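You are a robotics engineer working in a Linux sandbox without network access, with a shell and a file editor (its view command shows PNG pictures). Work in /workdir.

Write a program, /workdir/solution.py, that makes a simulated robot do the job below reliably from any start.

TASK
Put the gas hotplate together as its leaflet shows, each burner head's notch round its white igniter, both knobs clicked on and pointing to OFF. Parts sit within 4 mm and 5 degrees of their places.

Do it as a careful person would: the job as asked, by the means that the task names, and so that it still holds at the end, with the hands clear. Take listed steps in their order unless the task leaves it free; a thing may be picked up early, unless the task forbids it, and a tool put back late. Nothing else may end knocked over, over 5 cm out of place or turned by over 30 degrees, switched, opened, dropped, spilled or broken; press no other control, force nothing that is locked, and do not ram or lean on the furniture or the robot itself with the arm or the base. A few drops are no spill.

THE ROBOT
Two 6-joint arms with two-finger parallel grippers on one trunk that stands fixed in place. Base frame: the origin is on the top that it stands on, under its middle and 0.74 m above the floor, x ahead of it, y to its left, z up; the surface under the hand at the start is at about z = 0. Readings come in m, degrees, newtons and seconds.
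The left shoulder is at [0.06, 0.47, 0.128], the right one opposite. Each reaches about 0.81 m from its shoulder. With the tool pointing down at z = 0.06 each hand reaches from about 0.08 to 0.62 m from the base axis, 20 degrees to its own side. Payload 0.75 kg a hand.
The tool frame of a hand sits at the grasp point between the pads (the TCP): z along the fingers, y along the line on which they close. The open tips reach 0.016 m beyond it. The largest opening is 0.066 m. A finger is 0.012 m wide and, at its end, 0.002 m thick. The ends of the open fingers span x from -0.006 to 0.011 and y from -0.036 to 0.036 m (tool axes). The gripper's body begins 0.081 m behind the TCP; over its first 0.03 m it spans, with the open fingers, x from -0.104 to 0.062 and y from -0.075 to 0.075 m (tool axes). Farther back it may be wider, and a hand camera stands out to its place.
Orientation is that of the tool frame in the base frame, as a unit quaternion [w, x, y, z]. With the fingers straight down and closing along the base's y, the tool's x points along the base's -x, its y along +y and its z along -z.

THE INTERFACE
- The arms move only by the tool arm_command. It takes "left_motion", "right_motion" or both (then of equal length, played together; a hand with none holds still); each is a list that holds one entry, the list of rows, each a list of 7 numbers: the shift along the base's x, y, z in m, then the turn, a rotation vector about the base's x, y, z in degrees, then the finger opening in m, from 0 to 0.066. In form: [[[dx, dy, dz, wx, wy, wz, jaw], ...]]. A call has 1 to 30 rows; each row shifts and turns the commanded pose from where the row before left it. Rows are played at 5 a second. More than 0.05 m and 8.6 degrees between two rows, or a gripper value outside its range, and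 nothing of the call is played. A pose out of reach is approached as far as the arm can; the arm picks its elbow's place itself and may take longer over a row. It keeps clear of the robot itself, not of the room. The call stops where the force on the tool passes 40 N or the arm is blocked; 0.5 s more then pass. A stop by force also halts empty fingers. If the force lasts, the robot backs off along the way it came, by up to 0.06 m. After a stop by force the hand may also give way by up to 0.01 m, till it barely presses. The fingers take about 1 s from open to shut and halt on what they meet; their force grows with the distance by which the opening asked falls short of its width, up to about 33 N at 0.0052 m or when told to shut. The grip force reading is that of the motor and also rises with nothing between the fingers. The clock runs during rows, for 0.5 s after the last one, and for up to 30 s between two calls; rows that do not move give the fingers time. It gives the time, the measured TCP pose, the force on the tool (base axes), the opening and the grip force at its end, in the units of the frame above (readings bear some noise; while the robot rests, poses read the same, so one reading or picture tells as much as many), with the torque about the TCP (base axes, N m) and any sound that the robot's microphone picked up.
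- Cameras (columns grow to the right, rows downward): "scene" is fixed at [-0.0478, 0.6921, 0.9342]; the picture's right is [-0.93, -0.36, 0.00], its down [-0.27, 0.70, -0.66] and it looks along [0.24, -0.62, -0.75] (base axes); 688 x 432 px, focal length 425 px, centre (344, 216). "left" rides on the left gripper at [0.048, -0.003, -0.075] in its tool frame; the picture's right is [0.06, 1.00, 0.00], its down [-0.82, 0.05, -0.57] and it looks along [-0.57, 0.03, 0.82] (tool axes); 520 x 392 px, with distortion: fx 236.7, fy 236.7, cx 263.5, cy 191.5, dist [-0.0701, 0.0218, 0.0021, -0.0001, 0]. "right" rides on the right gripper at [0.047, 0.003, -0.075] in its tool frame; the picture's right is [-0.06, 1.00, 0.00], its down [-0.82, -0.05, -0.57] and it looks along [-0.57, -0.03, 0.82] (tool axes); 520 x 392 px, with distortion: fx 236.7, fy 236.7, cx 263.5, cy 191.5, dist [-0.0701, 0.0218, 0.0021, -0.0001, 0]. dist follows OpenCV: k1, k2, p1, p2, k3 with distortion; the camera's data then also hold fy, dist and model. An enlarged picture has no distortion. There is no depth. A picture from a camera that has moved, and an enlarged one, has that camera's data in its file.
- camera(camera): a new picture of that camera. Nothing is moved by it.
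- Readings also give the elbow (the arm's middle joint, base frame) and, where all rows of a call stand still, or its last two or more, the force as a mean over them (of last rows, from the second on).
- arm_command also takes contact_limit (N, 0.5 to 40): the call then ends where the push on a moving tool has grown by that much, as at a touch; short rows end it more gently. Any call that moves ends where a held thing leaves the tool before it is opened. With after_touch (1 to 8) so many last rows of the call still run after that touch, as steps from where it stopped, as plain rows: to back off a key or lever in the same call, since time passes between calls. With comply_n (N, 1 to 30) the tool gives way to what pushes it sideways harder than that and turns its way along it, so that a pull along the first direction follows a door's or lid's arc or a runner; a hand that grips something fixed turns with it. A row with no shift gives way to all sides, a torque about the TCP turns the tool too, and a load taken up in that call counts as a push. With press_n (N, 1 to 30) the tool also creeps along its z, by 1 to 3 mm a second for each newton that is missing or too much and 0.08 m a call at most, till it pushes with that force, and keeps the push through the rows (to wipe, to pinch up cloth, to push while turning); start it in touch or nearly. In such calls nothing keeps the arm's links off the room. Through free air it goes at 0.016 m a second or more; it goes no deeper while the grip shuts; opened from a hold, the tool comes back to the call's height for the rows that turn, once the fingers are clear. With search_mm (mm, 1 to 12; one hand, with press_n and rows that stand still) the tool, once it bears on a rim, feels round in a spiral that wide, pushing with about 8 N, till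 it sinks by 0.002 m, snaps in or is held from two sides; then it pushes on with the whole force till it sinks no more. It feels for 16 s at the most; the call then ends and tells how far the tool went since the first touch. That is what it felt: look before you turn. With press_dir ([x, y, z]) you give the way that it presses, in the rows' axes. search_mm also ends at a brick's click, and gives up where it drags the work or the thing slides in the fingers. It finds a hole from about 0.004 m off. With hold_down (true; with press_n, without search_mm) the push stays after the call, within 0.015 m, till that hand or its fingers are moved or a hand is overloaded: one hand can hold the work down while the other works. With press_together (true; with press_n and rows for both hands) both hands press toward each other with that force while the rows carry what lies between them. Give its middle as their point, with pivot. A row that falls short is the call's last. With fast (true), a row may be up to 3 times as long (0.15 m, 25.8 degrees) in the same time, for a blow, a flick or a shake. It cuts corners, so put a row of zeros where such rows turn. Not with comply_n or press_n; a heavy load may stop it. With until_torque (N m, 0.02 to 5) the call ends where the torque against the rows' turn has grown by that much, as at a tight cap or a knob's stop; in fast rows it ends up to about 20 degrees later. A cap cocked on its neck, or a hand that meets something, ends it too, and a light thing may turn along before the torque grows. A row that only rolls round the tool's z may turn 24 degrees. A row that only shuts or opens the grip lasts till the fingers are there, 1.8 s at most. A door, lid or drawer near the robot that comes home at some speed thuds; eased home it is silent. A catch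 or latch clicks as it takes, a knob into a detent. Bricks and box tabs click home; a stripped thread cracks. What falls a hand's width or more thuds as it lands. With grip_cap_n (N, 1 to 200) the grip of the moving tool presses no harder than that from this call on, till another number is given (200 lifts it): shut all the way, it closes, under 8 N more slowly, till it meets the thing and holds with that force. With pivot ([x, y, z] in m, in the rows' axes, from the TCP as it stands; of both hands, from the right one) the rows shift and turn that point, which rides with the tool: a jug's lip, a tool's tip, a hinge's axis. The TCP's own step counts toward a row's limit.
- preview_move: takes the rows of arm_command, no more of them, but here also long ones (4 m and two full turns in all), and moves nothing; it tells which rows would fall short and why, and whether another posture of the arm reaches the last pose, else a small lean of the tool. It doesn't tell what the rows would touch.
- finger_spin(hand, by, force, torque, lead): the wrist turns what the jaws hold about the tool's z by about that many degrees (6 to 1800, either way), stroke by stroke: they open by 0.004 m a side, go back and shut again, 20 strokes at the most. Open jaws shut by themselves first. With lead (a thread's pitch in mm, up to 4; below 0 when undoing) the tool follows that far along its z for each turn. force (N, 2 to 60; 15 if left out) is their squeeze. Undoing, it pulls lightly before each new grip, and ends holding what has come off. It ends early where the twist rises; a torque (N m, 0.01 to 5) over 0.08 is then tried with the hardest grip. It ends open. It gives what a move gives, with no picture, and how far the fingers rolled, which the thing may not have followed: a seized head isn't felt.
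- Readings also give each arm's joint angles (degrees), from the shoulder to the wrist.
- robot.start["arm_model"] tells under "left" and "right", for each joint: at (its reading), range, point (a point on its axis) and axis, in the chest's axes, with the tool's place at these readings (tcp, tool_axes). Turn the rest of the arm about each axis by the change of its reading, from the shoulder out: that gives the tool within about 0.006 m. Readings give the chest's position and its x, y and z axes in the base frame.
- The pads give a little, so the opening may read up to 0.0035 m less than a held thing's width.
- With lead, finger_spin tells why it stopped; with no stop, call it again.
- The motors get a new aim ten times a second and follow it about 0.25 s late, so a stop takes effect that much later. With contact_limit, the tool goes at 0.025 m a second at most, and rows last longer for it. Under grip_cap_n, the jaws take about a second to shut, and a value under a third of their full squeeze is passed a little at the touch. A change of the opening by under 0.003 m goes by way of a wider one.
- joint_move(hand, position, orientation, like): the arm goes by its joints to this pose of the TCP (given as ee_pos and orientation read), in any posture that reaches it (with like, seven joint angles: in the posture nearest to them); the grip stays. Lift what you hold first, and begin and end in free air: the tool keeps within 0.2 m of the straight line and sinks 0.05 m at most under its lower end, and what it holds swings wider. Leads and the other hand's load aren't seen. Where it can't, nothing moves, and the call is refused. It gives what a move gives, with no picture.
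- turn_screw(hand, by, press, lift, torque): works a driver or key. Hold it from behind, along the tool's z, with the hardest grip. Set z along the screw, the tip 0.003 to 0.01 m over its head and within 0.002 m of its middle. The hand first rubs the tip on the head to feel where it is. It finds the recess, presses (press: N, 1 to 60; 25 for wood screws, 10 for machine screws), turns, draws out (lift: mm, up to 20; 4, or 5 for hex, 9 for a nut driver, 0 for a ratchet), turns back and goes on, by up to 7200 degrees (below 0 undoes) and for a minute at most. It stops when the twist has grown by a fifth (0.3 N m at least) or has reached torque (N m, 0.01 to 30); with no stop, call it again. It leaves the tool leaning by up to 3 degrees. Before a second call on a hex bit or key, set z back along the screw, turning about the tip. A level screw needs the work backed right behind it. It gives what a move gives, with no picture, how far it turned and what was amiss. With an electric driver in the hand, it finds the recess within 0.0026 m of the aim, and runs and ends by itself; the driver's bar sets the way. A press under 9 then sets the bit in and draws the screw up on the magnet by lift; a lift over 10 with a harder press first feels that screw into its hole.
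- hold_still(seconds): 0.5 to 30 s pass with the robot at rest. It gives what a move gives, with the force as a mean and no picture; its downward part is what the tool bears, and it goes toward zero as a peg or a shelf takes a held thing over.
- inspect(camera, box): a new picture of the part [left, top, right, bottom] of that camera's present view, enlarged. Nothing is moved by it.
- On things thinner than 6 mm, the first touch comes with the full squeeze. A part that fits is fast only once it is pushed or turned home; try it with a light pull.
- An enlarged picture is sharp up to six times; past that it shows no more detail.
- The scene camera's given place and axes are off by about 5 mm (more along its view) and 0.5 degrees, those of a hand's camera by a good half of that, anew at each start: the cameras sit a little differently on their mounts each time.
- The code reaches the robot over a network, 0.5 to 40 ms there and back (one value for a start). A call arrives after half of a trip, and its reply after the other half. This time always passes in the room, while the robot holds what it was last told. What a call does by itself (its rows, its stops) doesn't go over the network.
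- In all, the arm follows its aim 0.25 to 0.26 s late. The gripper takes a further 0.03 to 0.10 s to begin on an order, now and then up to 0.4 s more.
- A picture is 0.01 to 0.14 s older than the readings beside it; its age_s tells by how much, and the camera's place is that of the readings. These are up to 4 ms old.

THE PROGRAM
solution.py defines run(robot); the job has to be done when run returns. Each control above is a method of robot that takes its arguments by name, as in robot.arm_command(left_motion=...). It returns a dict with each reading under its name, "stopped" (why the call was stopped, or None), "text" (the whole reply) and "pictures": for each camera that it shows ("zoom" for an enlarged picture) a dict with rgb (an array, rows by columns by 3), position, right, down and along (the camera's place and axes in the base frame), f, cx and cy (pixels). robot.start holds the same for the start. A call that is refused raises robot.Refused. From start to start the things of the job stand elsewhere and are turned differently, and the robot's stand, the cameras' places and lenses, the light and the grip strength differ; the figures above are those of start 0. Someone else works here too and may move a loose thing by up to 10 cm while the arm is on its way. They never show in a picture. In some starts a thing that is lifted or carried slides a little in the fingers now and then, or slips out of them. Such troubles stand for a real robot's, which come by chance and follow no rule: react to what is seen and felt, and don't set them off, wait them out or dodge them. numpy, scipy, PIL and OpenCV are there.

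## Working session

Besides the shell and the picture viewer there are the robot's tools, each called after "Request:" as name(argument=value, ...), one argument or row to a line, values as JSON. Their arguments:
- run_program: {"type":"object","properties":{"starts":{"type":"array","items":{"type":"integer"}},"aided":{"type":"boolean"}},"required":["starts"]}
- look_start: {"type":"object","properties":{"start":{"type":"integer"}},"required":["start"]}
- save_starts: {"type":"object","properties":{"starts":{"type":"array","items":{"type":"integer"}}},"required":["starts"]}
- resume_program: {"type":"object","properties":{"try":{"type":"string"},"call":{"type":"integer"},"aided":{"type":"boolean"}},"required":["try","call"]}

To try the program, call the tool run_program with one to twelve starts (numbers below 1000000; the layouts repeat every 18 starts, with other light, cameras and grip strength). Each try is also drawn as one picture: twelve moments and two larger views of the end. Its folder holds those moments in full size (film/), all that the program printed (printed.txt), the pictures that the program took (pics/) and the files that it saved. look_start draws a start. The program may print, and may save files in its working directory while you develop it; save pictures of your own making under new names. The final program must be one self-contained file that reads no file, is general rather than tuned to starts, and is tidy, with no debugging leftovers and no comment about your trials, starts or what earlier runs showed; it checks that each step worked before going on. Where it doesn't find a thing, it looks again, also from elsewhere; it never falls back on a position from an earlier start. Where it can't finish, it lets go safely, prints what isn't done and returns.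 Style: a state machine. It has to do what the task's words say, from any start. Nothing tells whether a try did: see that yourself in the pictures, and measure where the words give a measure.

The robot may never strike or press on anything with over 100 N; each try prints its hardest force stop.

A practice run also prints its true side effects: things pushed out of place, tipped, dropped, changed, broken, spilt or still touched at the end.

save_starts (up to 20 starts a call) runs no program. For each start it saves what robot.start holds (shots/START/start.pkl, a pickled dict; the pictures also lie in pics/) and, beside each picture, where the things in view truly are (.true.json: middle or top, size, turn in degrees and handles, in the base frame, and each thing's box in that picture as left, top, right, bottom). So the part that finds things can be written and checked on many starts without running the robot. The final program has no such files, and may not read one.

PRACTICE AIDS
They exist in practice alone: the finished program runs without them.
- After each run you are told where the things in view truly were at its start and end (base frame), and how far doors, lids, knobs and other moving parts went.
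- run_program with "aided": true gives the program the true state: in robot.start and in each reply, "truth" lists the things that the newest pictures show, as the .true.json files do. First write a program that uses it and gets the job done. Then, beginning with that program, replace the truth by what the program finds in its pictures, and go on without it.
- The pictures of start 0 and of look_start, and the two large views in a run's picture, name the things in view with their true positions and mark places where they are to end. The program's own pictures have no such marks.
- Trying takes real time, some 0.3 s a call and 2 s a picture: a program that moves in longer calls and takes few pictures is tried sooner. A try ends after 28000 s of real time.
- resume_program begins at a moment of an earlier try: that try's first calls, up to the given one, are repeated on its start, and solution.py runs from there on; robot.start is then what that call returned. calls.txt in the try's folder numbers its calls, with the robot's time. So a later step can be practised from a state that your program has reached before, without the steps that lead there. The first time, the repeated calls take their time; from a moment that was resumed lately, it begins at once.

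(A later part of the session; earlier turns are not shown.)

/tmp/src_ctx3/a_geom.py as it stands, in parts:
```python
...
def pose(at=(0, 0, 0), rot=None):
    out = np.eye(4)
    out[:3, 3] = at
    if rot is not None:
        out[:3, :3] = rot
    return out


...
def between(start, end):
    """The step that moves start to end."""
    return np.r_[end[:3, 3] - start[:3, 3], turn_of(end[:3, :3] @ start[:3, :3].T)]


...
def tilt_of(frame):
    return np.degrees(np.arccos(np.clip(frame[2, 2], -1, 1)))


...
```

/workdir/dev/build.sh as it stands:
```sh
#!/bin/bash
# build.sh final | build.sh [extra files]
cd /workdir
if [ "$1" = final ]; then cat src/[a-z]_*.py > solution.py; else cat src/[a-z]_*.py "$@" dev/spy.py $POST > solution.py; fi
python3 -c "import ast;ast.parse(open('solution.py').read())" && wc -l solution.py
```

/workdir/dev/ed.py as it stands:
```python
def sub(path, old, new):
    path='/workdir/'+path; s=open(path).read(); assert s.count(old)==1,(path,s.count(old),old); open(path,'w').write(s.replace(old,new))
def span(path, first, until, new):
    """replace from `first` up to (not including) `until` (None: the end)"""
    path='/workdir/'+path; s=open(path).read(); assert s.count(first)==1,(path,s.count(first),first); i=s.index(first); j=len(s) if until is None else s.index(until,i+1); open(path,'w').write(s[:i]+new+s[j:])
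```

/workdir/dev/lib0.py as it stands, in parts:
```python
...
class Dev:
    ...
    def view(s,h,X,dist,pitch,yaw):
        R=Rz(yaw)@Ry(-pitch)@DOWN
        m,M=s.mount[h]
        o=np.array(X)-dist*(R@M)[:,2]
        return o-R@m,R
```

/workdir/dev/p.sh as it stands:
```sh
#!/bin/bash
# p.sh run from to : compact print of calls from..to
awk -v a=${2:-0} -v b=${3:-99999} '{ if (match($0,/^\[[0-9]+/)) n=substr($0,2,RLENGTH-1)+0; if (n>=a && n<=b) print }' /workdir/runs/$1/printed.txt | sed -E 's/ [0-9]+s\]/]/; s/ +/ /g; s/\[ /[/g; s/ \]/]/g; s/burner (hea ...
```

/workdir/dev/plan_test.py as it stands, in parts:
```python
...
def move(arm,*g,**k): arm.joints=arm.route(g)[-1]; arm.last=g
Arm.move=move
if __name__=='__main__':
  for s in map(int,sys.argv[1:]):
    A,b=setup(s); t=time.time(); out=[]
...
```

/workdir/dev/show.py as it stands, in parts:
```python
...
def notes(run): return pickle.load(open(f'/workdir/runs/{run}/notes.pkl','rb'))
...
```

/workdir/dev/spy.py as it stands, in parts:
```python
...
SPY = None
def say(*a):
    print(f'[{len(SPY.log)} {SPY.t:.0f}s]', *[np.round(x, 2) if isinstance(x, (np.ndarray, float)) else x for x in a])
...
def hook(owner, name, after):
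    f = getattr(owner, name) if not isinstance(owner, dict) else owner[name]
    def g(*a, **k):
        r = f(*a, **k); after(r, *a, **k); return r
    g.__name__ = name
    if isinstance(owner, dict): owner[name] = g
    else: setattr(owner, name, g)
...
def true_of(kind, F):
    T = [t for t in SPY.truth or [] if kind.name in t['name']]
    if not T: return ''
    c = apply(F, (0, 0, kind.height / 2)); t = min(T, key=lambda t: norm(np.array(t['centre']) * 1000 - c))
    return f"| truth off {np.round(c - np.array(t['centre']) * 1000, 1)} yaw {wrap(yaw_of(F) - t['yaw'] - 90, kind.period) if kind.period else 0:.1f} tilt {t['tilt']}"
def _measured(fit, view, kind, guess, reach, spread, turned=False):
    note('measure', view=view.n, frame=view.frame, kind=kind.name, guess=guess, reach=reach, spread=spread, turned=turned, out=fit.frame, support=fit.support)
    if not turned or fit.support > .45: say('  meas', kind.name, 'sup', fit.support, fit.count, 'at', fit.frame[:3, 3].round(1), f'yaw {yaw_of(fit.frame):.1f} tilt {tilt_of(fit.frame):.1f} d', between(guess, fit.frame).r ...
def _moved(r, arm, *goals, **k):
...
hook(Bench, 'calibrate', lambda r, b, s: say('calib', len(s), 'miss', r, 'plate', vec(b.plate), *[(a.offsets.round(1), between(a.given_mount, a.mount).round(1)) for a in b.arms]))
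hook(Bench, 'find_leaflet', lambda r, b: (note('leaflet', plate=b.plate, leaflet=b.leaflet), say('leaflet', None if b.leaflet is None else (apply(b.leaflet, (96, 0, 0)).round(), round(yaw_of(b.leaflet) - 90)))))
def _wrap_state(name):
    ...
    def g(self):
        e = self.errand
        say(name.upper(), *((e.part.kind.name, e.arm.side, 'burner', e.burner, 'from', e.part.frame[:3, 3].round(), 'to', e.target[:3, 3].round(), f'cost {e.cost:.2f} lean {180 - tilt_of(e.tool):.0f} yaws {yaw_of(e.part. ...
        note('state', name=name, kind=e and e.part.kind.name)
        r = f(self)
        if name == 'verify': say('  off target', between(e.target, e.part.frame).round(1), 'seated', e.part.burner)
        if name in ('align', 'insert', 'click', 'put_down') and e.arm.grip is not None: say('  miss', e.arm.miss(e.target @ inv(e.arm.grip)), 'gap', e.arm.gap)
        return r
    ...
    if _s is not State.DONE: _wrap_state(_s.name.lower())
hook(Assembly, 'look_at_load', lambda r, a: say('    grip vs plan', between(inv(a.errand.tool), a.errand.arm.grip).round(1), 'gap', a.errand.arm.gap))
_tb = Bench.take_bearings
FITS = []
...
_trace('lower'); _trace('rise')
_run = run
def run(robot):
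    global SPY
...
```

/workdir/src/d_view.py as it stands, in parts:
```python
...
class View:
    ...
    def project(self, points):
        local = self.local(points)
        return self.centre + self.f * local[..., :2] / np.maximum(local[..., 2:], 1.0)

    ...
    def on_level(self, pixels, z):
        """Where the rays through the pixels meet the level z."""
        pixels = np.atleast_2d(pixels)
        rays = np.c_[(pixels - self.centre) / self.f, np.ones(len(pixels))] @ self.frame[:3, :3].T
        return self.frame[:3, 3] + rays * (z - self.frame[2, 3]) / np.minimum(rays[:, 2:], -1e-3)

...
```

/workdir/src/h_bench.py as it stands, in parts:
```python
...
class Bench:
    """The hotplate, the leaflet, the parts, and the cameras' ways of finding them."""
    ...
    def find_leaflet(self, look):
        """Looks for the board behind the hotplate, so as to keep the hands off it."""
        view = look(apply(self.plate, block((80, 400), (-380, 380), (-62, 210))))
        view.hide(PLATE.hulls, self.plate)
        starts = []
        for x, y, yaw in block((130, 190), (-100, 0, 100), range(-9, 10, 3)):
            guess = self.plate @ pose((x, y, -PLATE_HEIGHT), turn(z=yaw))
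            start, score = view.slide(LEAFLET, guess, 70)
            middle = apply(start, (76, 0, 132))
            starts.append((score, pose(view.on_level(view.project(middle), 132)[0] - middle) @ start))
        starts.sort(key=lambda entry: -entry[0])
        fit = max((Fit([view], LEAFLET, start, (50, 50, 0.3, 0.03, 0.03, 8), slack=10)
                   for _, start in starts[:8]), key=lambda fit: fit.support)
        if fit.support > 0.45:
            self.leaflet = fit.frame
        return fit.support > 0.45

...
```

```bash
cd /workdir/dev; python3 - <<'E'
from ed import *
p='dev/spy.py'
sub(p,"hook(Bench, 'find_leaflet', lambda r, b: (","hook(Bench, 'find_leaflet', lambda r, b, look: (")
sub(p,"hook(Assembly, 'look_at_load', lambda r, a: say","hook(Assembly, 'look_at_load', lambda r, a, **k: say")
sub(p,"""        r = f(self)
        if name == 'verify'""","""        try: r = f(self)
        except Trouble: raise
        except Exception:
            print(traceback.format_exc()); raise
        if name == 'verify'""")
sub(p,"""    if not turned or fit.support > .45: say(""","""    if QUIET: return
    if not turned or fit.support > .45: say(""")
sub(p,"""_run = run
""","""QUIET = []
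def _quiet(owner, name, tell):
    f = owner[name] if isinstance(owner, dict) else getattr(owner, name)
    def g(*a, **k):
        QUIET.append(1); n = len(SPY.notes); t = time.process_time()
        try: r = f(*a, **k)
        finally: QUIET.pop()
        tell(r, [m for m in SPY.notes[n:] if m['what'] == 'measure'], time.process_time() - t, *a, **k); return r
    if isinstance(owner, dict): owner[name] = g
    else: setattr(owner, name, g)
_quiet(globals(), 'measure_load', lambda r, M, t, arm, kind: say('  load', kind.name, bool(r), 'sup', M[0]['support'], max(m['support'] for m in M), len(M), 'at', (arm.tool @ arm.grip)[:3, 3].round(1), 'd', between(M[0]['guess'], arm.tool @ arm.grip).round(1), true_of(kind, arm.tool @ arm.grip)))
_quiet(Bench, 'spot_askew', lambda r, M, t, b, arm, kind, near: say('  askew', kind.name, 'near', np.round(near), len(M), 'best', max([m['support'] for m in M] + [0.0]), f'cpu {t:.0f}'))
hook(Bench, 'add', lambda r, b, kind, F: say('  ADD', kind.name, F[:3, 3].round(1), f'tilt {tilt_of(F):.0f}', true_of(kind, F)))
_phm = Bench.plate_has_moved
def _plate_has_moved(b):
    FITS.clear(); r = _phm(b); f = FITS[-1]
    say('  plate moved', r, 'sup', f.support, f.count, between(b.plate, f.frame)); return r
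Bench.plate_has_moved = _plate_has_moved
_run = run
""")
sub('dev/plan_test.py',"Arm.move=move\n","Arm.move=move\nBench.plate_has_moved=lambda b: False\n")
sub('src/h_bench.py',"""            starts.append((score, pose(view.on_level(view.project(middle), 132)[0] - middle) @ start))
""","""            shift = view.on_level(view.project(middle), 132)[0] - middle
            starts.append((score, pose(shift) @ start))
""")
E
cd ..; dev/build.sh; cd dev; (time OMP_NUM_THREADS=1 python3 plan_test.py 0 1 2 3 4 5 6 7 8) > /tmp/pa.txt 2>&1 & cd /workdir/dev; OMP_NUM_THREADS=1 python3 plan_test.py 9 10 11 12 13 14 15 16 17 > /tmp/pb.txt 2>&1; wait; cat /tmp/pa.txt /tmp/pb.txt
```

```text
2136 solution.py
0 10 10 15s pL1 c3.1 z95 | pR-1 c3.9 z95 | hL1 c2.2 z95 | hL(150, 10) c4.6 z95v | hR-1 c2.4 z95 | cL1 c2.1 z110 | cR-1 c2.1 z110 | gR-1 c3.1 z110 lean17 | gR1 c3.5 z125 lean17 | kR-1 c2.1 z95v | kR(144, 10) c5.4 z95v lean10 | kL1 c2.2 z95
1 10 10 25s pL1 c3.1 z95 | pL(132, 70) c4.8 z45 | pR-1 c3.2 z95 | hL1 c2.4 z95 | hL(138, -10) c4.6 z95 lean10 | hR-1 c2.2 z95 | cR-1 c2.0 z110 | cL1 c2.1 z110 | gR-1 c3.1 z110 lean17 | gR1 c3.6 z125 lean17 | kR-1 c2.2 z95v | kR(156, -10) c4.0 z45v | kL1 c2.2 z95
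2 10 10 23s pL1 c3.1 z95 | pL(120, 100) c4.9 z45 | pR-1 c3.3 z95 | hL1 c2.5 z95 | hL(138, -10) c5.5 z95 lean10 | hR-1 c2.9 z95 | cR-1 c2.0 z110 | cL1 c2.2 z110 | gR-1 c3.1 z95 lean17 | gR1 c3.5 z125v lean17 | kR-1 c2.1 z95v | kR(156, -10) c4.0 z45v | kL1 c2.3 z95
3 10 10 19s pL1 c3.2 z95 | pL(120, 100) c4.9 z70v | pR-1 c3.3 z95 | hL1 c2.7 z95 | hL(138, -10) c4.8 z45v | hR-1 c2.4 z95 | cR-1 c2.3 z110v | cL1 c2.6 z110 | gR-1 c3.1 z110v lean17 | gR1 c3.3 z125 lean17 | kR-1 c2.1 z95v | kR1 c2.4 z95v
4 10 10 19s pL1 c3.2 z95 | pL(132, 70) c5.0 z95 | pR-1 c3.2 z95 | hL1 c2.5 z95 | hL(138, -10) c3.8 z45v | hR-1 c2.2 z95 | cR-1 c2.0 z110 | cL1 c2.6 z110 | gR-1 c3.1 z110 lean17 | gR1 c3.3 z110 lean17 | kR-1 c2.2 z95v | kR1 c2.5 z95v
5 9 3 4s pL1 c3.1 z95 | pL-1 c3.7 z95 | hL1 c2.3 z95
6 10 10 20s pL1 c3.1 z95 | pL(120, 100) c5.0 z95v | pR-1 c3.3 z95 | hL1 c2.2 z95 | hL(150, 10) c4.2 z95 | hR-1 c2.5 z95 | cR-1 c2.0 z110 | cL1 c2.2 z110 | gR-1 c3.1 z110 lean17 | gR1 c3.5 z125 lean17 | kR-1 c2.2 z95v | kR(156, -10) c4.3 z95v | kL1 c2.3 z95
7 10 10 15s pL1 c3.1 z95 | pL-1 c3.4 z95v | hL1 c2.4 z95 | hL(102, -70) c5.9 z95v | hR-1 c3.8 z95 | cL1 c2.0 z110 | cR-1 c2.1 z110 | gR-1 c3.1 z110 lean17 | gR1 c3.8 z125 lean17 | kR-1 c2.2 z95v | kR(114, -10) c4.8 z45v | kL1 c2.7 z95
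8 10 10 15s pL1 c3.1 z95 | pL-1 c3.4 z95 | hL1 c2.3 z95 | hL(102, -70) c7.8 z95v | hR-1 c5.8 z95 | cR-1 c2.1 z110 | cL1 c3.1 z110 | gR-1 c3.2 z110v lean17 | gR1 c3.9 z160 lean17 | kR-1 c2.1 z95v | kR(114, -10) c4.8 z45v | kL1 c2.7 z95

real	2m36.126s
user	2m34.600s
sys	0m0.327s
9 10 10 21s pL1 c3.2 z95 | pL(132, -70) c4.8 z95 | pR-1 c3.2 z95 | hL1 c2.6 z95 | hL(138, -30) c3.9 z45v | hR-1 c2.3 z95 | cR-1 c2.1 z110 | cL1 c2.6 z110 | gR-1 c3.1 z95 lean17 | gR1 c3.2 z125v lean17 | kR-1 c2.2 z95v | kR(156, -10) c4.7 z70v lean10 | kL1 c2.3 z95
10 10 10 25s pL1 c3.1 z95 | pL(132, 70) c4.8 z95 | pR-1 c3.2 z95 | hL1 c2.4 z95 | hL(138, -10) c4.9 z125v lean10 | hR-1 c2.3 z95 | cR-1 c2.0 z110 | cL1 c2.1 z110 | gR-1 c3.1 z110 lean17 | gR1 c3.5 z125 lean17 | kR-1 c2.1 z95v | kR(156, -10) c5.0 z95v | kL1 c2.3 z95
11 10 10 16s pL1 c3.1 z95 | pL-1 c3.7 z95 | hL1 c2.3 z95 | hL(138, -10) c4.5 z95v | hR-1 c2.4 z95 | cL1 c2.0 z110 | cR-1 c2.2 z110 | gR-1 c3.1 z110 lean17 | gR(126, -130) c4.9 z45 lean17 | gL1 c3.2 z125 lean17 | kR-1 c2.2 z95v | kR(144, 10) c4.2 z45v | kL1 c2.3 z95
12 9 3 9s pL1 c3.1 z95 | pL(120, 100) c4.9 z95 | pR-1 c3.3 z95 | hL1 c2.3 z95
13 10 10 21s pL1 c3.1 z95 | pL(120, 100) c5.2 z95v | pR-1 c3.3 z95 | hL1 c2.3 z95 | hL(138, -10) c3.8 z45v | hR-1 c2.2 z95 | cL1 c2.1 z110 | cR-1 c2.9 z160v | gR-1 c3.1 z110v lean17 | gR1 c3.5 z125 lean17 | kR-1 c2.2 z95v | kR(156, -10) c4.1 z95v | kL1 c2.3 z95
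14 10 10 13s pL1 c3.1 z95 | pL-1 c3.4 z95 | hL1 c2.2 z95 | hL(102, 80) c4.5 z95v | hR-1 c2.7 z95 | cL1 c2.0 z110 | cR-1 c2.1 z110v | gR-1 c3.1 z110 lean17 | gR1 c3.8 z125 lean17 | kR-1 c2.1 z95v | kR(114, -10) c4.7 z45v | kL1 c2.6 z95
15 10 10 19s pL1 c3.1 z95 | pL(120, 100) c4.9 z95 | pR-1 c3.3 z95 | hL1 c2.3 z95 | hL(138, -10) c3.9 z95v | hR-1 c2.3 z95 | cL1 c2.1 z110 | cR-1 c2.1 z110 | gR-1 c3.1 z110v lean17 | gR1 c3.5 z125 lean17 | kR-1 c2.1 z95v | kR(156, -10) c4.0 z45v | kL1 c2.3 z95
16 10 10 20s pL1 c3.1 z95 | pL(120, 100) c4.9 z95 | pR-1 c3.3 z95 | hL1 c2.2 z95 | hL(138, -10) c4.0 z95v | hR-1 c2.4 z95 | cL1 c2.1 z110 | cR-1 c2.1 z110 | gR-1 c3.1 z110 lean17 | gR1 c3.5 z125v lean17 | kR-1 c2.2 z95v | kR(156, -10) c4.0 z95v | kL1 c2.2 z95
17 10 10 20s pL1 c3.1 z95 | pL-1 c3.7 z95 | hL1 c2.2 z95 | hL(138, -10) c5.7 z95v lean20 | hR-1 c2.9 z95 | cL1 c2.0 z110 | cR-1 c2.2 z110 | gR-1 c3.1 z110 lean17 | gR(138, -50) c4.9 z125 lean17 | gL1 c3.2 z125 lean17 | kR-1 c3.1 z95v | kR(126, 10) c5.0 z110v | kL1 c2.3 z95
```

Request:
run_program(
  starts=[0,3,5,7,11,17],
  aided=true,
)

```text
start 0: the program ran to its end; ended at 2086 s after 1525 calls; force stops 0; side effects: none; picture: runs/012_start0/film.png
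truly, at the start (base frame, m): drip pan middle [0.322, 0.287, 0.01], turned -104.0 degrees; burner head middle [0.559, 0.274, 0.01], turned 105.0 degrees; burner cap middle [0.224, 0.405, 0.008], turned 44.0 degrees; small grate middle [0.467, -0.318, 0.021], turned -85.0 degrees; drip pan middle [0.073, 0.15, 0.01], turned 154.0 degrees; burner head middle [0.432, 0.439, 0.01], turned 114.0 degrees; burner cap middle [0.512, -0.448, 0.008], turned -166.0 degrees; small grate middle [0.213, -0.3, 0.021], turned -102.0 degrees; red knob middle [0.189, -0.445, 0.014], turned -50.0 degrees; red knob middle [0.334, -0.464, 0.014], turned -134.0 degrees; gas hotplate middle [0.349, -0.015, 0.039], turned -90.0 degrees; hotplate leaflet middle [0.642, -0.011, 0.133], turned -93.0 degrees
truly, at the end (base frame, m): drip pan middle [0.37, 0.072, 0.063], turned -94.0 degrees; burner head middle [0.37, -0.102, 0.072], turned -89.0 degrees; burner cap middle [0.37, 0.073, 0.084], turned 28.0 degrees; small grate middle [0.37, 0.074, 0.078], turned -90.0 degrees; drip pan middle [0.371, -0.102, 0.063], turned -169.0 degrees; burner head middle [0.37, 0.073, 0.072], turned -91.0 degrees; burner cap middle [0.372, -0.102, 0.084], turned -61.0 degrees; small grate middle [0.371, -0.104, 0.078], turned -90.0 degrees; red knob middle [0.189, -0.445, 0.014], turned -50.0 degrees; red knob middle [0.262, -0.103, 0.08], turned -90.0 degrees; coffee filter ring middle [0.355, -0.845, 0.013], turned -90.0 degrees; linen tray middle [0.375, 0.87, 0.023], turned 0.0 degrees; coffee basket middle [0.405, -0.965, 0.023], turned -90.0 degrees
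                                                                                                                                                                                                                                                                                                                                                                                                                                                                                                                                                                                                                                                                                                                                                                                                                                                                                                                                                                                                                                                                                                                                                                                                                                                                                                                                                                                                                                                                                                                                                                                                                                                                                                                                                                                                                                                                                                                                                                                                                                                                                                                                                                                                                                                                                                                                                                                                                                                                                                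                                                                                                  .

start 3: the program ran to its end; ended at 820 s after 612 calls; force stops 0; side effects: none; picture: runs/012_start3/film.png
truly, at the start (base frame, m): drip pan middle [0.388, 0.223, 0.01], turned 125.0 degrees; burner head middle [0.411, 0.388, 0.01], turned -156.0 degrees; burner cap middle [0.309, 0.396, 0.008], turned -76.0 degrees; small grate middle [0.443, -0.369, 0.021], turned -67.0 degrees; drip pan middle [0.113, 0.158, 0.01], turned -72.0 degrees; burner head middle [0.572, 0.253, 0.01], turned 88.0 degrees; burner cap middle [0.611, -0.448, 0.008], turned -171.0 degrees; small grate middle [0.08, -0.31, 0.021], turned -84.0 degrees; red knob middle [0.283, -0.489, 0.014], turned 102.0 degrees; red knob middle [0.437, -0.548, 0.014], turned -55.0 degrees; gas hotplate middle [0.348, -0.065, 0.039], turned -90.0 degrees; hotplate leaflet middle [0.642, -0.032, 0.133], turned -92.0 degrees
truly, at the end (base frame, m): drip pan middle [0.371, 0.021, 0.063], turned 166.0 degrees; burner head middle [0.37, 0.024, 0.072], turned -90.0 degrees; burner cap middle [0.369, 0.025, 0.084], turned 118.0 degrees; small grate middle [0.443, -0.369, 0.021], turned -67.0 degrees; drip pan middle [0.369, -0.151, 0.063], turned -12.0 degrees; burner head middle [0.37, -0.153, 0.072], turned -90.0 degrees; burner cap middle [0.611, -0.448, 0.008], turned -171.0 degrees; small grate middle [0.08, -0.31, 0.021], turned -84.0 degrees; red knob middle [0.283, -0.489, 0.014], turned 102.0 degrees; red knob middle [0.437, -0.548, 0.014], turned -55.0 degrees; linen tray middle [0.375, 0.82, 0.023], turned 0.0 degrees; coffee filter ring middle [0.355, -0.895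, 0.013], turned -90.0 degrees
                                                                                                                                                                                                                                                                                                                                                                                                                                                                                                                                                                                                                                                                                                                                                                                                                                                                                                                                                                                                                                                                                                                                                                                                                                                                                                                                                                                                                                                                                                                                                                                                                                                                                                                                                                                                                                                                                                                                                                                                                                                                                                                                                                                                                                                                                                                                                                                                                                                                 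                                                                                                                                 .

start 5: the program ran to its end; ended at 2434 s after 1844 calls; force stops 0; side effects: none; picture: runs/012_start5/film.png
truly, at the start (base frame, m): drip pan middle [0.521, 0.338, 0.01], turned -58.0 degrees; burner cap middle [0.381, 0.564, 0.008], turned -67.0 degrees; small grate middle [0.468, -0.294, 0.021], turned -112.0 degrees; drip pan middle [0.208, 0.325, 0.01], turned -130.0 degrees; burner head middle [0.216, 0.543, 0.01], turned -144.0 degrees; burner cap middle [0.38, -0.478, 0.008], turned 31.0 degrees; small grate middle [0.183, -0.266, 0.021], turned -71.0 degrees; red knob middle [0.315, -0.345, 0.014], turned 148.0 degrees; red knob middle [0.245, -0.42, 0.014], turned -62.0 degrees; gas hotplate middle [0.348, 0.035, 0.039], turned -90.0 degrees; hotplate leaflet middle [0.639, 0.025, 0.133], turned -91.0 degrees
truly, at the end (base frame, m): drip pan middle [0.372, -0.053, 0.063], turned -11.0 degrees; burner head middle [0.37, 0.122, 0.072], turned -92.0 degrees; burner cap middle [0.37, 0.122, 0.084], turned -126.0 degrees; small grate middle [0.416, -0.297, 0.021], turned -136.0 degrees; drip pan middle [0.37, 0.123, 0.063], turned -146.0 degrees; burner head middle [0.37, -0.052, 0.072], turned -90.0 degrees; burner cap middle [0.37, -0.052, 0.084], turned 77.0 degrees; small grate middle [0.202, -0.246, 0.021], turned -71.0 degrees; red knob middle [0.315, -0.345, 0.014], turned 148.0 degrees; red knob middle [0.245, -0.42, 0.014], turned -62.0 degrees; coffee filter ring middle [0.355, -0.795, 0.013], turned -90.0 degrees; coffee basket middle [0.405, -0.915, 0.023], turned -90.0 degrees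; linen tray middle [0.375, 0.92, 0.023], turned 0.0 degrees; pump stem middle [0.285, -0.985, 0.08], turned -90.0 degrees
                                                                                                                                                                                                                                                                                                                                                                                                                                                                                                                                                                                                                                                                                                                                                                                                                                                                                                                                                                                                                                                                                                                                                                                                                                                                                                                                                                                                                                                                                                                                                                                                                                                                                                                                                                                                                                                                                                                                                                                                                                                                                                                                                                                                                                                                                                                                                                     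                                                                                                                                                                                                                             .

start 7: the program ran to its end; ended at 1644 s after 1268 calls; force stops 0; side effects: none; picture: runs/012_start7/film.png
truly, at the start (base frame, m): drip pan middle [0.47, 0.383, 0.01], turned -87.0 degrees; burner head middle [0.462, 0.544, 0.01], turned -65.0 degrees; burner cap middle [0.226, 0.468, 0.008], turned -105.0 degrees; small grate middle [0.364, -0.237, 0.021], turned 85.0 degrees; drip pan middle [0.069, 0.188, 0.01], turned -1.0 degrees; burner head middle [0.186, 0.563, 0.01], turned -24.0 degrees; burner cap middle [0.225, -0.468, 0.008], turned 140.0 degrees; small grate middle [0.187, -0.261, 0.021], turned 170.0 degrees; red knob middle [0.408, -0.393, 0.014], turned 128.0 degrees; red knob middle [0.477, -0.389, 0.014], turned -47.0 degrees; gas hotplate middle [0.298, 0.035, 0.039], turned -90.0 degrees; hotplate leaflet middle [0.559, -0.034, 0.133], turned -89.0 degrees
truly, at the end (base frame, m): drip pan middle [0.32, -0.051, 0.063], turned 132.0 degrees; burner head middle [0.32, 0.123, 0.072], turned -89.0 degrees; burner cap middle [0.32, 0.124, 0.084], turned -150.0 degrees; small grate middle [0.32, -0.053, 0.078], turned 90.0 degrees; drip pan middle [0.321, 0.124, 0.063], turned 41.0 degrees; burner head middle [0.319, -0.052, 0.072], turned -91.0 degrees; burner cap middle [0.319, -0.051, 0.084], turned -176.0 degrees; small grate middle [0.32, 0.123, 0.078], turned 180.0 degrees; red knob middle [0.212, -0.053, 0.08], turned -90.0 degrees; red knob middle [0.212, 0.123, 0.08], turned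 -90.0 degrees; coffee filter ring middle [0.305, -0.795, 0.013], turned -90.0 degrees; coffee basket middle [0.355, -0.915, 0.023], turned -90.0 degrees; linen tray middle [0.325, 0.92, 0.023], turned 0.0 degrees; pump stem middle [0.235, -0.985, 0.08], turned -90.0 degrees
                                                                                                                                                                                                                                                                                                                                                                                                                                                                                                                                                                                                                                                                                                                                                                                                                                                                                                                                                                                                                                                                                                                                                                                                                                                                                                                                                                                                                                                                                                                                                                                                                                                                                                                                                                                                                                                                                                                                                                                                                                                                                                                                                                                                            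                                                                                                                                                                                                                                                                                                                                                                                      .

start 11: the program ran to its end; ended at 850 s after 642 calls; force stops 0; side effects: none; picture: runs/012_start11/film.png
truly, at the start (base frame, m): drip pan middle [0.393, 0.312, 0.01], turned -111.0 degrees; burner head middle [0.565, 0.33, 0.01], turned -7.0 degrees; burner cap middle [0.525, 0.432, 0.008], turned 67.0 degrees; small grate middle [0.47, -0.305, 0.021], turned 152.0 degrees; drip pan middle [0.077, 0.241, 0.01], turned -106.0 degrees; burner head middle [0.438, 0.539, 0.01], turned -169.0 degrees; burner cap middle [0.437, -0.488, 0.008], turned -74.0 degrees; small grate middle [0.145, -0.256, 0.021], turned -179.0 degrees; red knob middle [0.335, -0.447, 0.014], turned 178.0 degrees; red knob middle [0.204, -0.409, 0.014], turned -56.0 degrees; gas hotplate middle [0.348, 0.035, 0.039], turned -90.0 degrees; hotplate leaflet middle [0.618, 0.038, 0.133], turned -93.0 degrees
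truly, at the end (base frame, m): drip pan middle [0.37, 0.122, 0.063], turned -147.0 degrees; burner head middle [0.37, -0.052, 0.072], turned -89.0 degrees; burner cap middle [0.371, 0.122, 0.084], turned 22.0 degrees; small grate middle [0.47, -0.305, 0.021], turned 152.0 degrees; drip pan middle [0.37, -0.053, 0.063], turned -4.0 degrees; burner head middle [0.37, 0.123, 0.072], turned -90.0 degrees; burner cap middle [0.437, -0.488, 0.008], turned -74.0 degrees; small grate middle [0.145, -0.256, 0.021], turned -179.0 degrees; red knob middle [0.335, -0.447, 0.014], turned 178.0 degrees; red knob middle [0.204, -0.409, 0.014], turned -56.0 degrees; coffee filter ring middle [0.355, -0.795, 0.013], turned -90.0 degrees; linen tray middle [0.375, 0.92, 0.023], turned 0.0 degrees; coffee basket middle [0.405, -0.915, 0.023], turned -90.0 degrees; pump stem middle [0.285, -0.985, 0.08], turned -90.0 degrees
                                                                                                                                                                                                                                                                                                                                                                                                                                                                                                                                                                                                                                                                                                                                                                                                                                                                                                                                                                                                                                                                                                                                                                                                                                                                                                                                                                                                                                                                                                                                     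                                                                                                                                                                                                                                                                                                                                                                                                                                                                                                                                                                                                                                                                                                                                                                                                                                                                                                                                                                                                                                                             .

start 17: the program ran to its end; ended at 2168 s after 1661 calls; force stops 0; side effects: none; picture: runs/012_start17/film.png
truly, at the start (base frame, m): drip pan middle [0.46, 0.339, 0.01], turned -76.0 degrees; burner head middle [0.666, 0.382, 0.01], turned 69.0 degrees; burner cap middle [0.278, 0.474, 0.008], turned 168.0 degrees; small grate middle [0.496, -0.304, 0.021], turned -160.0 degrees; drip pan middle [0.187, 0.338, 0.01], turned 15.0 degrees; burner head middle [0.367, 0.483, 0.01], turned 111.0 degrees; burner cap middle [0.379, -0.442, 0.008], turned -125.0 degrees; small grate middle [0.153, -0.245, 0.021], turned 3.0 degrees; red knob middle [0.503, -0.116, 0.014], turned -92.0 degrees; red knob middle [0.21, -0.407, 0.014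], turned 75.0 degrees; gas hotplate middle [0.348, 0.035, 0.039], turned -90.0 degrees; hotplate leaflet middle [0.643, 0.041, 0.133], turned -89.0 degrees
truly, at the end (base frame, m): drip pan middle [0.37, -0.053, 0.063], turned -27.0 degrees; burner head middle [0.37, -0.053, 0.072], turned -89.0 degrees; burner cap middle [0.37, 0.123, 0.084], turned 123.0 degrees; small grate middle [0.37, -0.052, 0.078], turned -180.0 degrees; drip pan middle [0.37, 0.122, 0.063], turned -1.0 degrees; burner head middle [0.37, 0.123, 0.072], turned -90.0 degrees; burner cap middle [0.369, -0.053, 0.084], turned -77.0 degrees; small grate middle [0.371, 0.123, 0.078], turned 0.0 degrees; red knob middle [0.262, 0.123, 0.08], turned -90.0 degrees; red knob middle [0.262, -0.053, 0.08], turned -89.0 degrees; coffee filter ring middle [0.355, -0.795, 0.013], turned -90.0 degrees; linen tray middle [0.375, 0.92, 0.023], turned 0.0 degrees; coffee basket middle [0.405, -0.915, 0.023], turned -90.0 degrees; pump stem middle [0.285, -0.985, 0.08], turned -90.0 degrees
                                                                                                                                                                                                                                                                                                                                                                                                                                                                                                                                                                                                                                                                                                                                                                                                                                                                                                                                                                                                                                                                                                                                                                                                                                                                                                                                                                               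                                                                                                                                                                                                                                                                                                                                                                                                                                                                                                                                                                                                                                                                                                                                                                                                                                                                                                                                                                                                                                                                                                                                                                                                                   .
```

```bash
cd /workdir; for s in 0 3 5 7 11 17; do echo "== $s"; awk '{ if (match($0,/^\[[0-9]+/)) n=substr($0,2,RLENGTH-1)+0; else if (length($0)<400) print n": "$0 }' runs/012_start$s/printed.txt | cut -c1-160 | head -30; done
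```

```text
== 0
984: APPROACH: right hand out of reach, approached as far as the arm can
1004: APPROACH: right hand out of reach, approached as far as the arm can
1027: APPROACH: right hand out of reach, approached as far as the arm can
1045: APPROACH: right hand out of reach, approached as far as the arm can
1068: APPROACH: right hand out of reach, approached as far as the arm can
1092: APPROACH: right hand out of reach, approached as far as the arm can
1116: APPROACH: right hand out of reach, approached as far as the arm can
1139: APPROACH: right hand out of reach, approached as far as the arm can
1160: APPROACH: right hand out of reach, approached as far as the arm can
1179: APPROACH: right hand out of reach, approached as far as the arm can
1197: APPROACH: right hand out of reach, approached as far as the arm can
1217: APPROACH: right hand out of reach, approached as far as the arm can
1237: APPROACH: right hand out of reach, approached as far as the arm can
1258: APPROACH: right hand out of reach, approached as far as the arm can
1281: APPROACH: right hand out of reach, approached as far as the arm can
1304: APPROACH: right hand out of reach, approached as far as the arm can
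1329: APPROACH: right hand out of reach, approached as far as the arm can
1353: APPROACH: right hand out of reach, approached as far as the arm can
1376: APPROACH: right hand out of reach, approached as far as the arm can
1398: APPROACH: right hand out of reach, approached as far as the arm can
1419: APPROACH: right hand out of reach, approached as far as the arm can
1443: APPROACH: right hand out of reach, approached as far as the arm can
1465: APPROACH: right hand out of reach, approached as far as the arm can
1491: APPROACH: right hand out of reach, approached as far as the arm can
1512: APPROACH: right hand out of reach, approached as far as the arm can
1523: Not done: the left knob.
1523: real 2457 s, cpu 144 s, pictures 283
== 3
610: Not done: the right burner cap.
610: Not done: the left grate.
610: Not done: the right grate.
610: Not done: the left knob.
610: Not done: the right knob.
610: real 1232 s, cpu 82 s, pictures 141
== 5
625: APPROACH: the grate is not where it was
669: GRASP: the grate does not sit right in the hand
711: GRASP: stopped in row 3 (right hand): the held thing left the tool; the commanded pose is now the measured one
754: GRASP: stopped in row 3 (right hand): the held thing left the tool; the commanded pose is now the measured one
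833: GRASP: stopped in row 3 (right hand): the held thing left the tool; the commanded pose is now the measured one
881: GRASP: stopped in row 3 (right hand): the held thing left the tool; the commanded pose is now the measured one
925: GRASP: the grate does not sit right in the hand
967: GRASP: stopped in row 3 (right hand): the held thing left the tool; the commanded pose is now the measured one
1013: GRASP: stopped in row 3 (right hand): the held thing left the tool; the commanded pose is now the measured one
1054: GRASP: stopped in row 3 (right hand): the held thing left the tool; the commanded pose is now the measured one
1097: GRASP: stopped in row 3 (right hand): the held thing left the tool; the commanded pose is now the measured one
1143: GRASP: the grate does not sit right in the hand
1186: GRASP: the grate does not sit right in the hand
1231: GRASP: stopped in row 3 (right hand): the held thing left the tool; the commanded pose is now the measured one
1307: GRASP: stopped in row 3 (right hand): the held thing left the tool; the commanded pose is now the measured one
1389: GRASP: the grate does not sit right in the hand
1473: GRASP: the grate does not sit right in the hand
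1516: GRASP: stopped in row 3 (right hand): the held thing left the tool; the commanded pose is now the measured one
1563: GRASP: the grate does not sit right in the hand
1611: GRASP: the grate does not sit right in the hand
1656: GRASP: stopped in row 3 (right hand): the held thing left the tool; the commanded pose is now the measured one
1705: GRASP: the grate does not sit right in the hand
1747: GRASP: stopped in row 3 (right hand): the held thing left the tool; the commanded pose is now the measured one
1790: GRASP: the grate does not sit right in the hand
1834: GRASP: the grate does not sit right in the hand
1843: Not done: the left grate.
1843: Not done: the right grate.
1843: Not done: the left knob.
1843: Not done: the right knob.
1843: real 2683 s, cpu 179 s, pictures 403
== 7
430: PUT_DOWN: stopped in row 3 (right hand): the held thing left the tool; the commanded pose is now the measured one
855: GRASP: stopped in row 3 (left hand): the held thing left the tool; the commanded pose is now the measured one
1266: real 2289 s, cpu 102 s, pictures 286
== 11
641: Not done: the right burner cap.
641: Not done: the left grate.
641: Not done: the right grate.
641: Not done: the left knob.
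641: Not done: the right knob.
641: real 1399 s, cpu 75 s, pictures 139
== 17
286: GRASP: stopped in row 3 (left hand): the held thing left the tool; the commanded pose is now the measured one
712: CARRY: stopped in row 7 (right hand): the held thing left the tool; the commanded pose is now the measured one
794: CARRY: stopped in row 15 (right hand): the held thing left the tool; the commanded pose is now the measured one
1032: WITHDRAW: stopped in row 3 (right hand): the held thing left the tool; the commanded pose is now the measured one
1082: GRASP: the grate does not sit right in the hand
1659: real 2901 s, cpu 243 s, pictures 350
```

```bash
cd /workdir; W=190 dev/p.sh 012_start0 975 1004; echo; W=190 dev/p.sh 012_start3 600 612;  grep -h "ADD" runs/012_start3/printed.txt runs/012_start11/printed.txt | cut -c1-150
```

```text
[983] meas knob sup 0.94 159 at [180.6 -444.7 -0.4] yaw 39.1 tilt 0.1 d [-0.7 -0.8 0.8 -0.2 -0.3 -0.9] | T [-8.4 0.3 -0.9] yaw -0.9 tilt 0
[984] REPLY {'right hand out of reach, approached as far as the arm can': "row 1 (row 1: the arm would meet the robot's body; short by 0.011 m and 1.0 degrees)"}
APPROACH: right hand out of reach, approached as far as the arm can
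[984] RECOVER
[991] rise 0.0/1 0.5/-3 1.9/-4 5.5/-4 11.9/-4 21.2/-4 26.2/-3 stray 1.4
[991] SURVEY
[995] meas knob sup 0.9 202 at [181.2 -444.4 -1.2] yaw 39.2 tilt 0.1 d [1.2 -0.7 -1.2 -0. 0.1 39.2] | T [-7.7 0.6 -1.7] yaw -0.8 tilt 0
[995] ADD knob [181.2 -444.4 -1.2] tilt 0 | T [-7.7 0.6 -1.7] yaw -0.8 tilt 0
[995] CHOOSE
[996] plate moved False sup 0.84 2424 [-0.33 0.68 0.42 0.12 0.21 0.08]
[996] APPROACH knob right burner 0 from [181. -444. -1.] to [144. 10. 0.] cost 7.64 lean 20 yaws -141 180
[1003] meas knob sup 0.95 160 at [180.8 -444.8 -0.7] yaw 39.1 tilt 0.1 d [-0.5 -0.4 0.5 0.1 -0.2 -0.1] | T [-8.3 0.2 -1.2] yaw -0.9 tilt 0
[1004] REPLY {'right hand out of reach, approached as far as the arm can': "row 1 (row 1: the arm would meet the robot's body; short by 0.011 m and 0.0 degrees)"}
APPROACH: right hand out of reach, approached as far as the arm can
[1004] RECOVER

[606] rise 0.0/1 4.9/-1 7.4/-3 12.8/-3 20.4/-3 30.5/-2 stray 0.77
[606] VERIFY
[608] bearings True sup 0.89 671 [-0.04 0.55 -0.07 -0.03 -0.02 -0.02]
[609] meas cap sup 1.0 142 at [373.6 23.4 77.5] yaw -165.6 tilt 0.8 d [0.1 0.9 0.7 -0.8 0.1 -0.] | T [4.6 -1.5 1.] yaw 0.0 tilt 0
[609] off target [0.1 0.9 0.7 -0.8 0.1 -0.] seated 1
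[609] CHOOSE
[610] plate moved False sup 0.65 1164 [-0.49 0.41 0.58 0.08 -0.2 0.07]
[610] FINISH
Not done: the right cap.
Not done: the left grate.
Not done: the right grate.
Not done: the left knob.
Not done: the right knob.
real 1232 s, cpu 82 s, pictures 141
. .
[56 102s]   ADD burner head [420.9 383.8  -2. ] tilt 0 | truth off [ 9.9 -4.2 -2. ] yaw -0.4 tilt 0
[57 102s]   ADD burner cap [317.2 394.7   1.7] tilt 1 | truth off [ 8.  -1.3  1.2] yaw 0.0 tilt 0
[62 108s]   ADD drip pan [395.4 220.1   2.1] tilt 0 | truth off [ 7.4 -2.9  2.1] yaw 0.0 tilt 0
[67 113s]   ADD burner head [579.6 247.2   0.1] tilt 0 | truth off [ 7.6 -5.7  0.1] yaw -0.3 tilt 0
[73 123s]   ADD drip pan [118.5 162.1  -0.5] tilt 0 | truth off [ 5.5  4.1 -0.5] yaw 0.0 tilt 0
[88 142s]   ADD grate [ 442.6 -373.6   -2.3] tilt 0 | truth off [-0.5 -4.4 -2.3] yaw -0.3 tilt 0
[89 142s]   ADD knob [ 281.3 -491.3   -1.3] tilt 0 | truth off [-1.7 -2.2 -1.8] yaw -0.4 tilt 0
[90 142s]   ADD knob [ 435.3 -552.8   -1.9] tilt 0 | truth off [-1.7 -4.8 -2.4] yaw -0.3 tilt 0
[91 142s]   ADD burner cap [ 614.1 -454.2   -4.8] tilt 1 | truth off [ 3.2 -6.2 -5.3] yaw 0.0 tilt 0
[100 160s]   ADD grate [  80.9 -308.    -1. ] tilt 0 | truth off [ 1.  2. -1.] yaw -1.0 tilt 0
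[56 105s]   ADD burner head [437.  541.2  -2.5] tilt 0 | truth off [-1.1  2.2 -2.5] yaw 0.7 tilt 0
[57 105s]   ADD burner head [566.7 330.8  -2.9] tilt 0 | truth off [ 1.7  0.8 -2.9] yaw 0.3 tilt 0
[58 105s]   ADD burner cap [519.7 433.8   2.2] tilt 2 | truth off [-5.2  1.7  1.7] yaw 0.0 tilt 0
[61 111s]   ADD drip pan [390.6 313.5   0.9] tilt 0 | truth off [-2.4  1.4  0.9] yaw 0.0 tilt 0
[70 126s]   ADD drip pan [ 75.6 240.4   0.2] tilt 0 | truth off [-1.4 -0.6  0.2] yaw 0.0 tilt 0
[85 144s]   ADD knob [ 335.7 -449.6   -4. ] tilt 1 | truth off [ 0.6 -2.4 -4.5] yaw 1.5 tilt 0
[86 144s]   ADD knob [ 202.7 -412.    -2.4] tilt 0 | truth off [-1.3 -2.9 -2.9] yaw 0.7 tilt 0
[87 144s]   ADD burner cap [ 436.3 -489.8   -2.1] tilt 2 | truth off [-0.5 -1.7 -2.6] yaw 0.0 tilt 0
[90 150s]   ADD grate [ 469.2 -307.7   -5. ] tilt 1 | truth off [-0.7 -2.6 -5. ] yaw 0.1 tilt 0
[97 164s]   ADD grate [ 147.  -256.4   -1.1] tilt 0 | truth off [ 1.9 -0.4 -1.1] yaw 0.5 tilt 0
```

```bash
cd /workdir; W=230 dev/p.sh 012_start5 636 712 | grep -v "meas knob\|meas cap"
```

```text
[636] meas grate sup 0.95 352 at [231.7 -246.7 -0.5] yaw 18.9 tilt 0.3 d [-0.5 0.2 0.5 -0.1 0.2 0.] | T [-0.3 0.4 -0.5] yaw -0.1 tilt 0
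[641] meas grate sup 0.91 349 at [231.5 -246.5 -0.4] yaw 18.9 tilt 0.3 d [-0.2 0.2 0. -0.2 0.1 0.] | T [-0.5 0.6 -0.4] yaw -0.1 tilt 0
[646] meas grate sup 0.92 284 at [231.5 -246.5 -0.5] yaw 19.0 tilt 0.3 d [0. -0. -0. -0.3 0.2 0.] | T [-0.5 0.6 -0.5] yaw -0.0 tilt 0
[646] GRASP
[662] lower 22.7/1 19.9/2 18.9/3 16.6/2 14.9/2 13.9/2 11.8/2 9.7/2 7.3/2 5.5/3 3.7/2 2.2/3 0.6/2 -0.1/2 stray 0.96
[668] rise 0.0/4 3.1/-6 9.6/-3 15.7/-7 24.0/-7 stray 1.22
[669] load grate False sup 0.41 0.41 16 at [230.5 -245.9 24.1] d [0. 0. 0. 0. 0. 0.] | T [-0.4 0.2 -7.9] yaw -0.2 tilt 19
GRASP: the grate does not sit right in the hand
[669] RECOVER
[675] rise 0.0/-4 3.6/-4 8.4/-4 16.5/-3 25.3/-3 stray 1.36
[675] SURVEY
[678] meas grate sup 0.95 391 at [229.8 -239.9 -0.1] yaw 16.3 tilt 0.3 d [-1.2 -0.1 -0.1 -0.3 0.1 -1.7] | T [-1.2 0.3 -0.1] yaw 0.3 tilt 0
[678] ADD grate [229.8 -239.9 -0.1] tilt 0 | T [-1.2 0.3 -0.1] yaw 0.3 tilt 0
[678] CHOOSE
[679] plate moved False sup 0.82 973 [-0.11 -0.19 0.18 0.07 0.08 -0.03]
[679] APPROACH grate right burner -1 from [469. -291. -2.] to [368. -51. 56.] cost 2.95 lean 17 yaws 159 -180
[681] meas grate sup 0.94 315 at [468.2 -291.1 -0.7] yaw 68.9 tilt 0.5 d [-0.9 0.2 1. -0.2 0.3 0.1] | T [0.3 3. -0.7] yaw 0.9 tilt 0
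[686] meas grate sup 0.92 324 at [468.2 -291. -0.6] yaw 68.8 tilt 0.3 d [0.1 0.1 0.1 -0.1 0.3 -0.] | T [0.3 3.1 -0.6] yaw 0.8 tilt 0
[691] meas grate sup 0.94 278 at [468.2 -291.2 -0.6] yaw 68.8 tilt 0.3 d [0. -0.2 -0. -0.1 0.3 -0.] | T [0.3 2.9 -0.6] yaw 0.8 tilt 0
[691] GRASP
[705] lower 24.7/2 23.4/2 21.2/2 19.4/2 16.9/1 15.9/2 14.6/2 11.9/2 10.2/2 8.1/2 5.8/2 5.3/1 3.2/2 1.1/2 0.0/2 stray 1.49
[711] REPLY {'stopped in row 3 (right hand)': 'the held thing left the tool; the commanded pose is now the measured one'}
[711] rise 0.0/4 1.5/-4 2.8/-4 10.5/-3 stray 0.75
GRASP: stopped in row 3 (right hand): the held thing left the tool; the commanded pose is now the measured one
[711] RECOVER
```

```bash
cd /workdir; grep -n "Hold((" /tmp/src_ctx3/c_things.py; cat dev/show.py dev/steps.py; cd dev; python3 steps.py 012_start5 661 669; python3 steps.py 012_start5 705 711; python3 show.py 012_start5 646-669
```

```text
235:           holds=[Hold((0, 56.7, 14.3), yaw, 2.5, 16) for yaw in (0, 180)], step=15)
239:            holds=[Hold((0, 0, 10.8), 180, 39, 54)], step=15, marks=notch_edges(8.8))
242:           holds=[Hold((0, 0, 4), 0, 44, 60)], step=15)
247:             holds=[Hold((17, 63, 19.5), 0, 6.5, 22), Hold((-17, 63, 19.5), 180, 6.5, 22)], step=90)
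250:            holds=[Hold((0, 0, 14), 0, 10, 26)], step=180, marks=pointer_edges())
"""show.py run n n ... : pictures with what was fitted on them"""
from core import *
import sys
KN={k.name:k for k in LEAFLET_ORDER}
def notes(run): return pickle.load(open(f'/workdir/runs/{run}/notes.pkl','rb'))
def view_of(L,n,frame=None):
    e=L[n-1]; v=View(pic(e),e['frame'] if frame is None else frame)
    if 'tool' in e: v.hide(finger_shape(e['gap']).hulls,v.frame@inv(e['frame'])@e['tool'],1.)
    return v
def show(run,ns,scale=1):
    L,P=load(run); N=notes(run); ims=[]
    for n in ns:
        if 'file' not in L[n-1]: continue
        v=view_of(L,n); items=[]
        for m in N:
            if m.get('view')!=n: continue
            C=v.frame@inv(m['frame'])
            if m['what']=='measure': items.append((KN[m['kind']].shape,C@m['out']))
            if m['what']=='bearings':
                items.append((joined(PLATE,[(KN[k].shape,inv(m['plate'])@F) for k,F in m['parts']]),C@m['out']))
                if len(items)==1: v.hidden=np.unpackbits(m['hidden'])[:v.hidden.size].reshape(v.hidden.shape)
        im=draw(v,items,scale); cv2.putText(im,f'{run} {n}',(4,14),0,.45,(0,255,255)); ims.append(im)
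    return ims
if __name__=='__main__':
    ims=[]; run=None
    for a in sys.argv[1:]:
        if 'start' in a: run=a
        else: ims+=show(run,range(int(a.split('-')[0]),int(a.split('-')[-1])+1))
    mont(ims,min(len(ims),3 if len(ims)<7 else 4),'/workdir/pics/m1.png')
from core import *
import sys
run,a,b=sys.argv[1],int(sys.argv[2]),int(sys.argv[3])
L,P=load(run)
class R: start=pickle.load(open(f"../shots/{int(run.split('start')[1])%18}/start.pkl",'rb'))
for side in['left','right']:
    arm=Arm(R,side)
    for e in L[:b]:
        if e['call']=='arm_command' and side+'_motion' in e['args']:
            prev=arm.joints; t0=cmd=arm.tool
            for r in e['args'][side+'_motion'][0]: cmd=moved(cmd,np.r_[np.array(r[:3])*1000,r[3:6]])
            arm._take(e); qc=arm.chain.solve(cmd,arm.joints)
            if e['n']>=a: print(e['n'],side[0],len(e['args'][side+'_motion'][0]),'cmd',None if qc is None else (qc-prev).round(2),'dq',(arm.joints-prev).round(2),'d',between(t0,arm.tool)[:3].round(1),'F',arm.force.round(1),f'{arm.gap:.1f}')
661 r 3 cmd [-0.01  0.28  0.16  0.15 -0.4  -0.42] dq [-0.03  0.2   0.24  0.43 -0.46 -0.93] d [-0.3  0.4 -1.6] F [0.5 0.1 2.1] 55.6
662 r 3 cmd [-0.12  0.09  0.05 -0.04 -0.13  0.21] dq [ 0.    0.14  0.   -0.09 -0.01  0.04] d [-0.1 -0.3 -0.7] F [0.5 0.4 2.3] 55.6
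663 r 4 cmd [-0. -0.  0. -0.  0.  0.] dq [ 0.05  0.05  0.13  0.06 -0.17 -0.05] d [-0.4  0.  -0.7] F [-0.5 -0.5  1.3] 46.1
664 r 4 cmd [-0. -0. -0.  0.  0. -0.] dq [-0.03  0.09 -0.06  0.02  0.1  -0.03] d [-0.   0.  -0.1] F [-2.5 -0.8  4.4] 42.6
665 r 4 cmd [ 0.   -2.17 -0.82 -0.3   0.74  0.26] dq [-0.18 -0.55 -0.2  -0.28  0.65  0.1 ] d [ 0.4 -0.8  3.1] F [ 0.5  0.4 -5.8] 41.5
666 r 3 cmd [ 0.23 -0.61 -0.41 -0.31  0.98  0.8 ] dq [ 0.07 -0.92 -0.68 -0.67  1.35  0.95] d [0.7 0.2 6.5] F [ 0.1 -1.5 -2.7] 36.6
667 r 3 cmd [ 0.1  -1.33 -0.72 -0.47  2.08  1.13] dq [ 0.39 -1.08 -0.42 -0.68  1.51  1.38] d [-2.2  0.1  6.1] F [ 0.8 -0.  -6.7] 35.2
668 r 3 cmd [-0.53 -1.19 -0.97 -0.24  2.06  0.49] dq [-0.32 -0.81 -1.05 -0.03  2.1   0.51] d [0.7 0.5 8.3] F [ 0.   0.5 -7. ] 35.2
705 r 3 cmd [-0.04  0.12  0.08 -0.    0.08  0.28] dq [-0.07  0.02  0.18 -0.06  0.13  0.42] d [-1.4 -0.8 -1.1] F [0.9 0.2 1.7] 56.1
706 r 4 cmd [ 0. -0.  0. -0. -0.  0.] dq [-0.12  0.03  0.13  0.37 -0.13 -0.51] d [-0.1 -0.1 -0.5] F [0.7 0.3 2. ] 46.0
707 r 4 cmd [ 0. -0. -0. -0.  0.  0.] dq [ 0.03  0.01 -0.04 -0.01  0.1   0.28] d [-0.2  0.2  0.1] F [-0.6  0.2  4.5] 42.8
708 r 4 cmd [-0.   -2.19 -0.6  -0.11  0.68  0.16] dq [ 0.09  0.   -0.44 -0.49  0.8   0.34] d [-0.3 -0.   1.5] F [ 1.2 -0.4 -3.6] 42.1
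709 r 4 cmd [-0.16 -0.47  0.69  0.48 -0.22 -0.03] dq [-0.03 -0.34  0.26  0.06 -0.18  0.14] d [-0.4 -0.3  1.3] F [ 5.9  1.1 -3.7] 41.4
710 r 4 cmd [-0.06 -0.43 -0.85  0.08  0.52  0.08] dq [-0.13 -0.94 -0.21  0.15  0.44  0.35] d [1.3 0.  7.7] F [-0.3 -0.5 -3. ] 36.3
711 r 3 cmd [ 0.16 -0.82 -0.97 -0.91  2.21  0.93] dq [ 0.01 -0.71 -1.   -0.46  1.6   0.73] d [1.2 0.3 9.1] F [ 0.  -0.7 -2.4] 0.0
```

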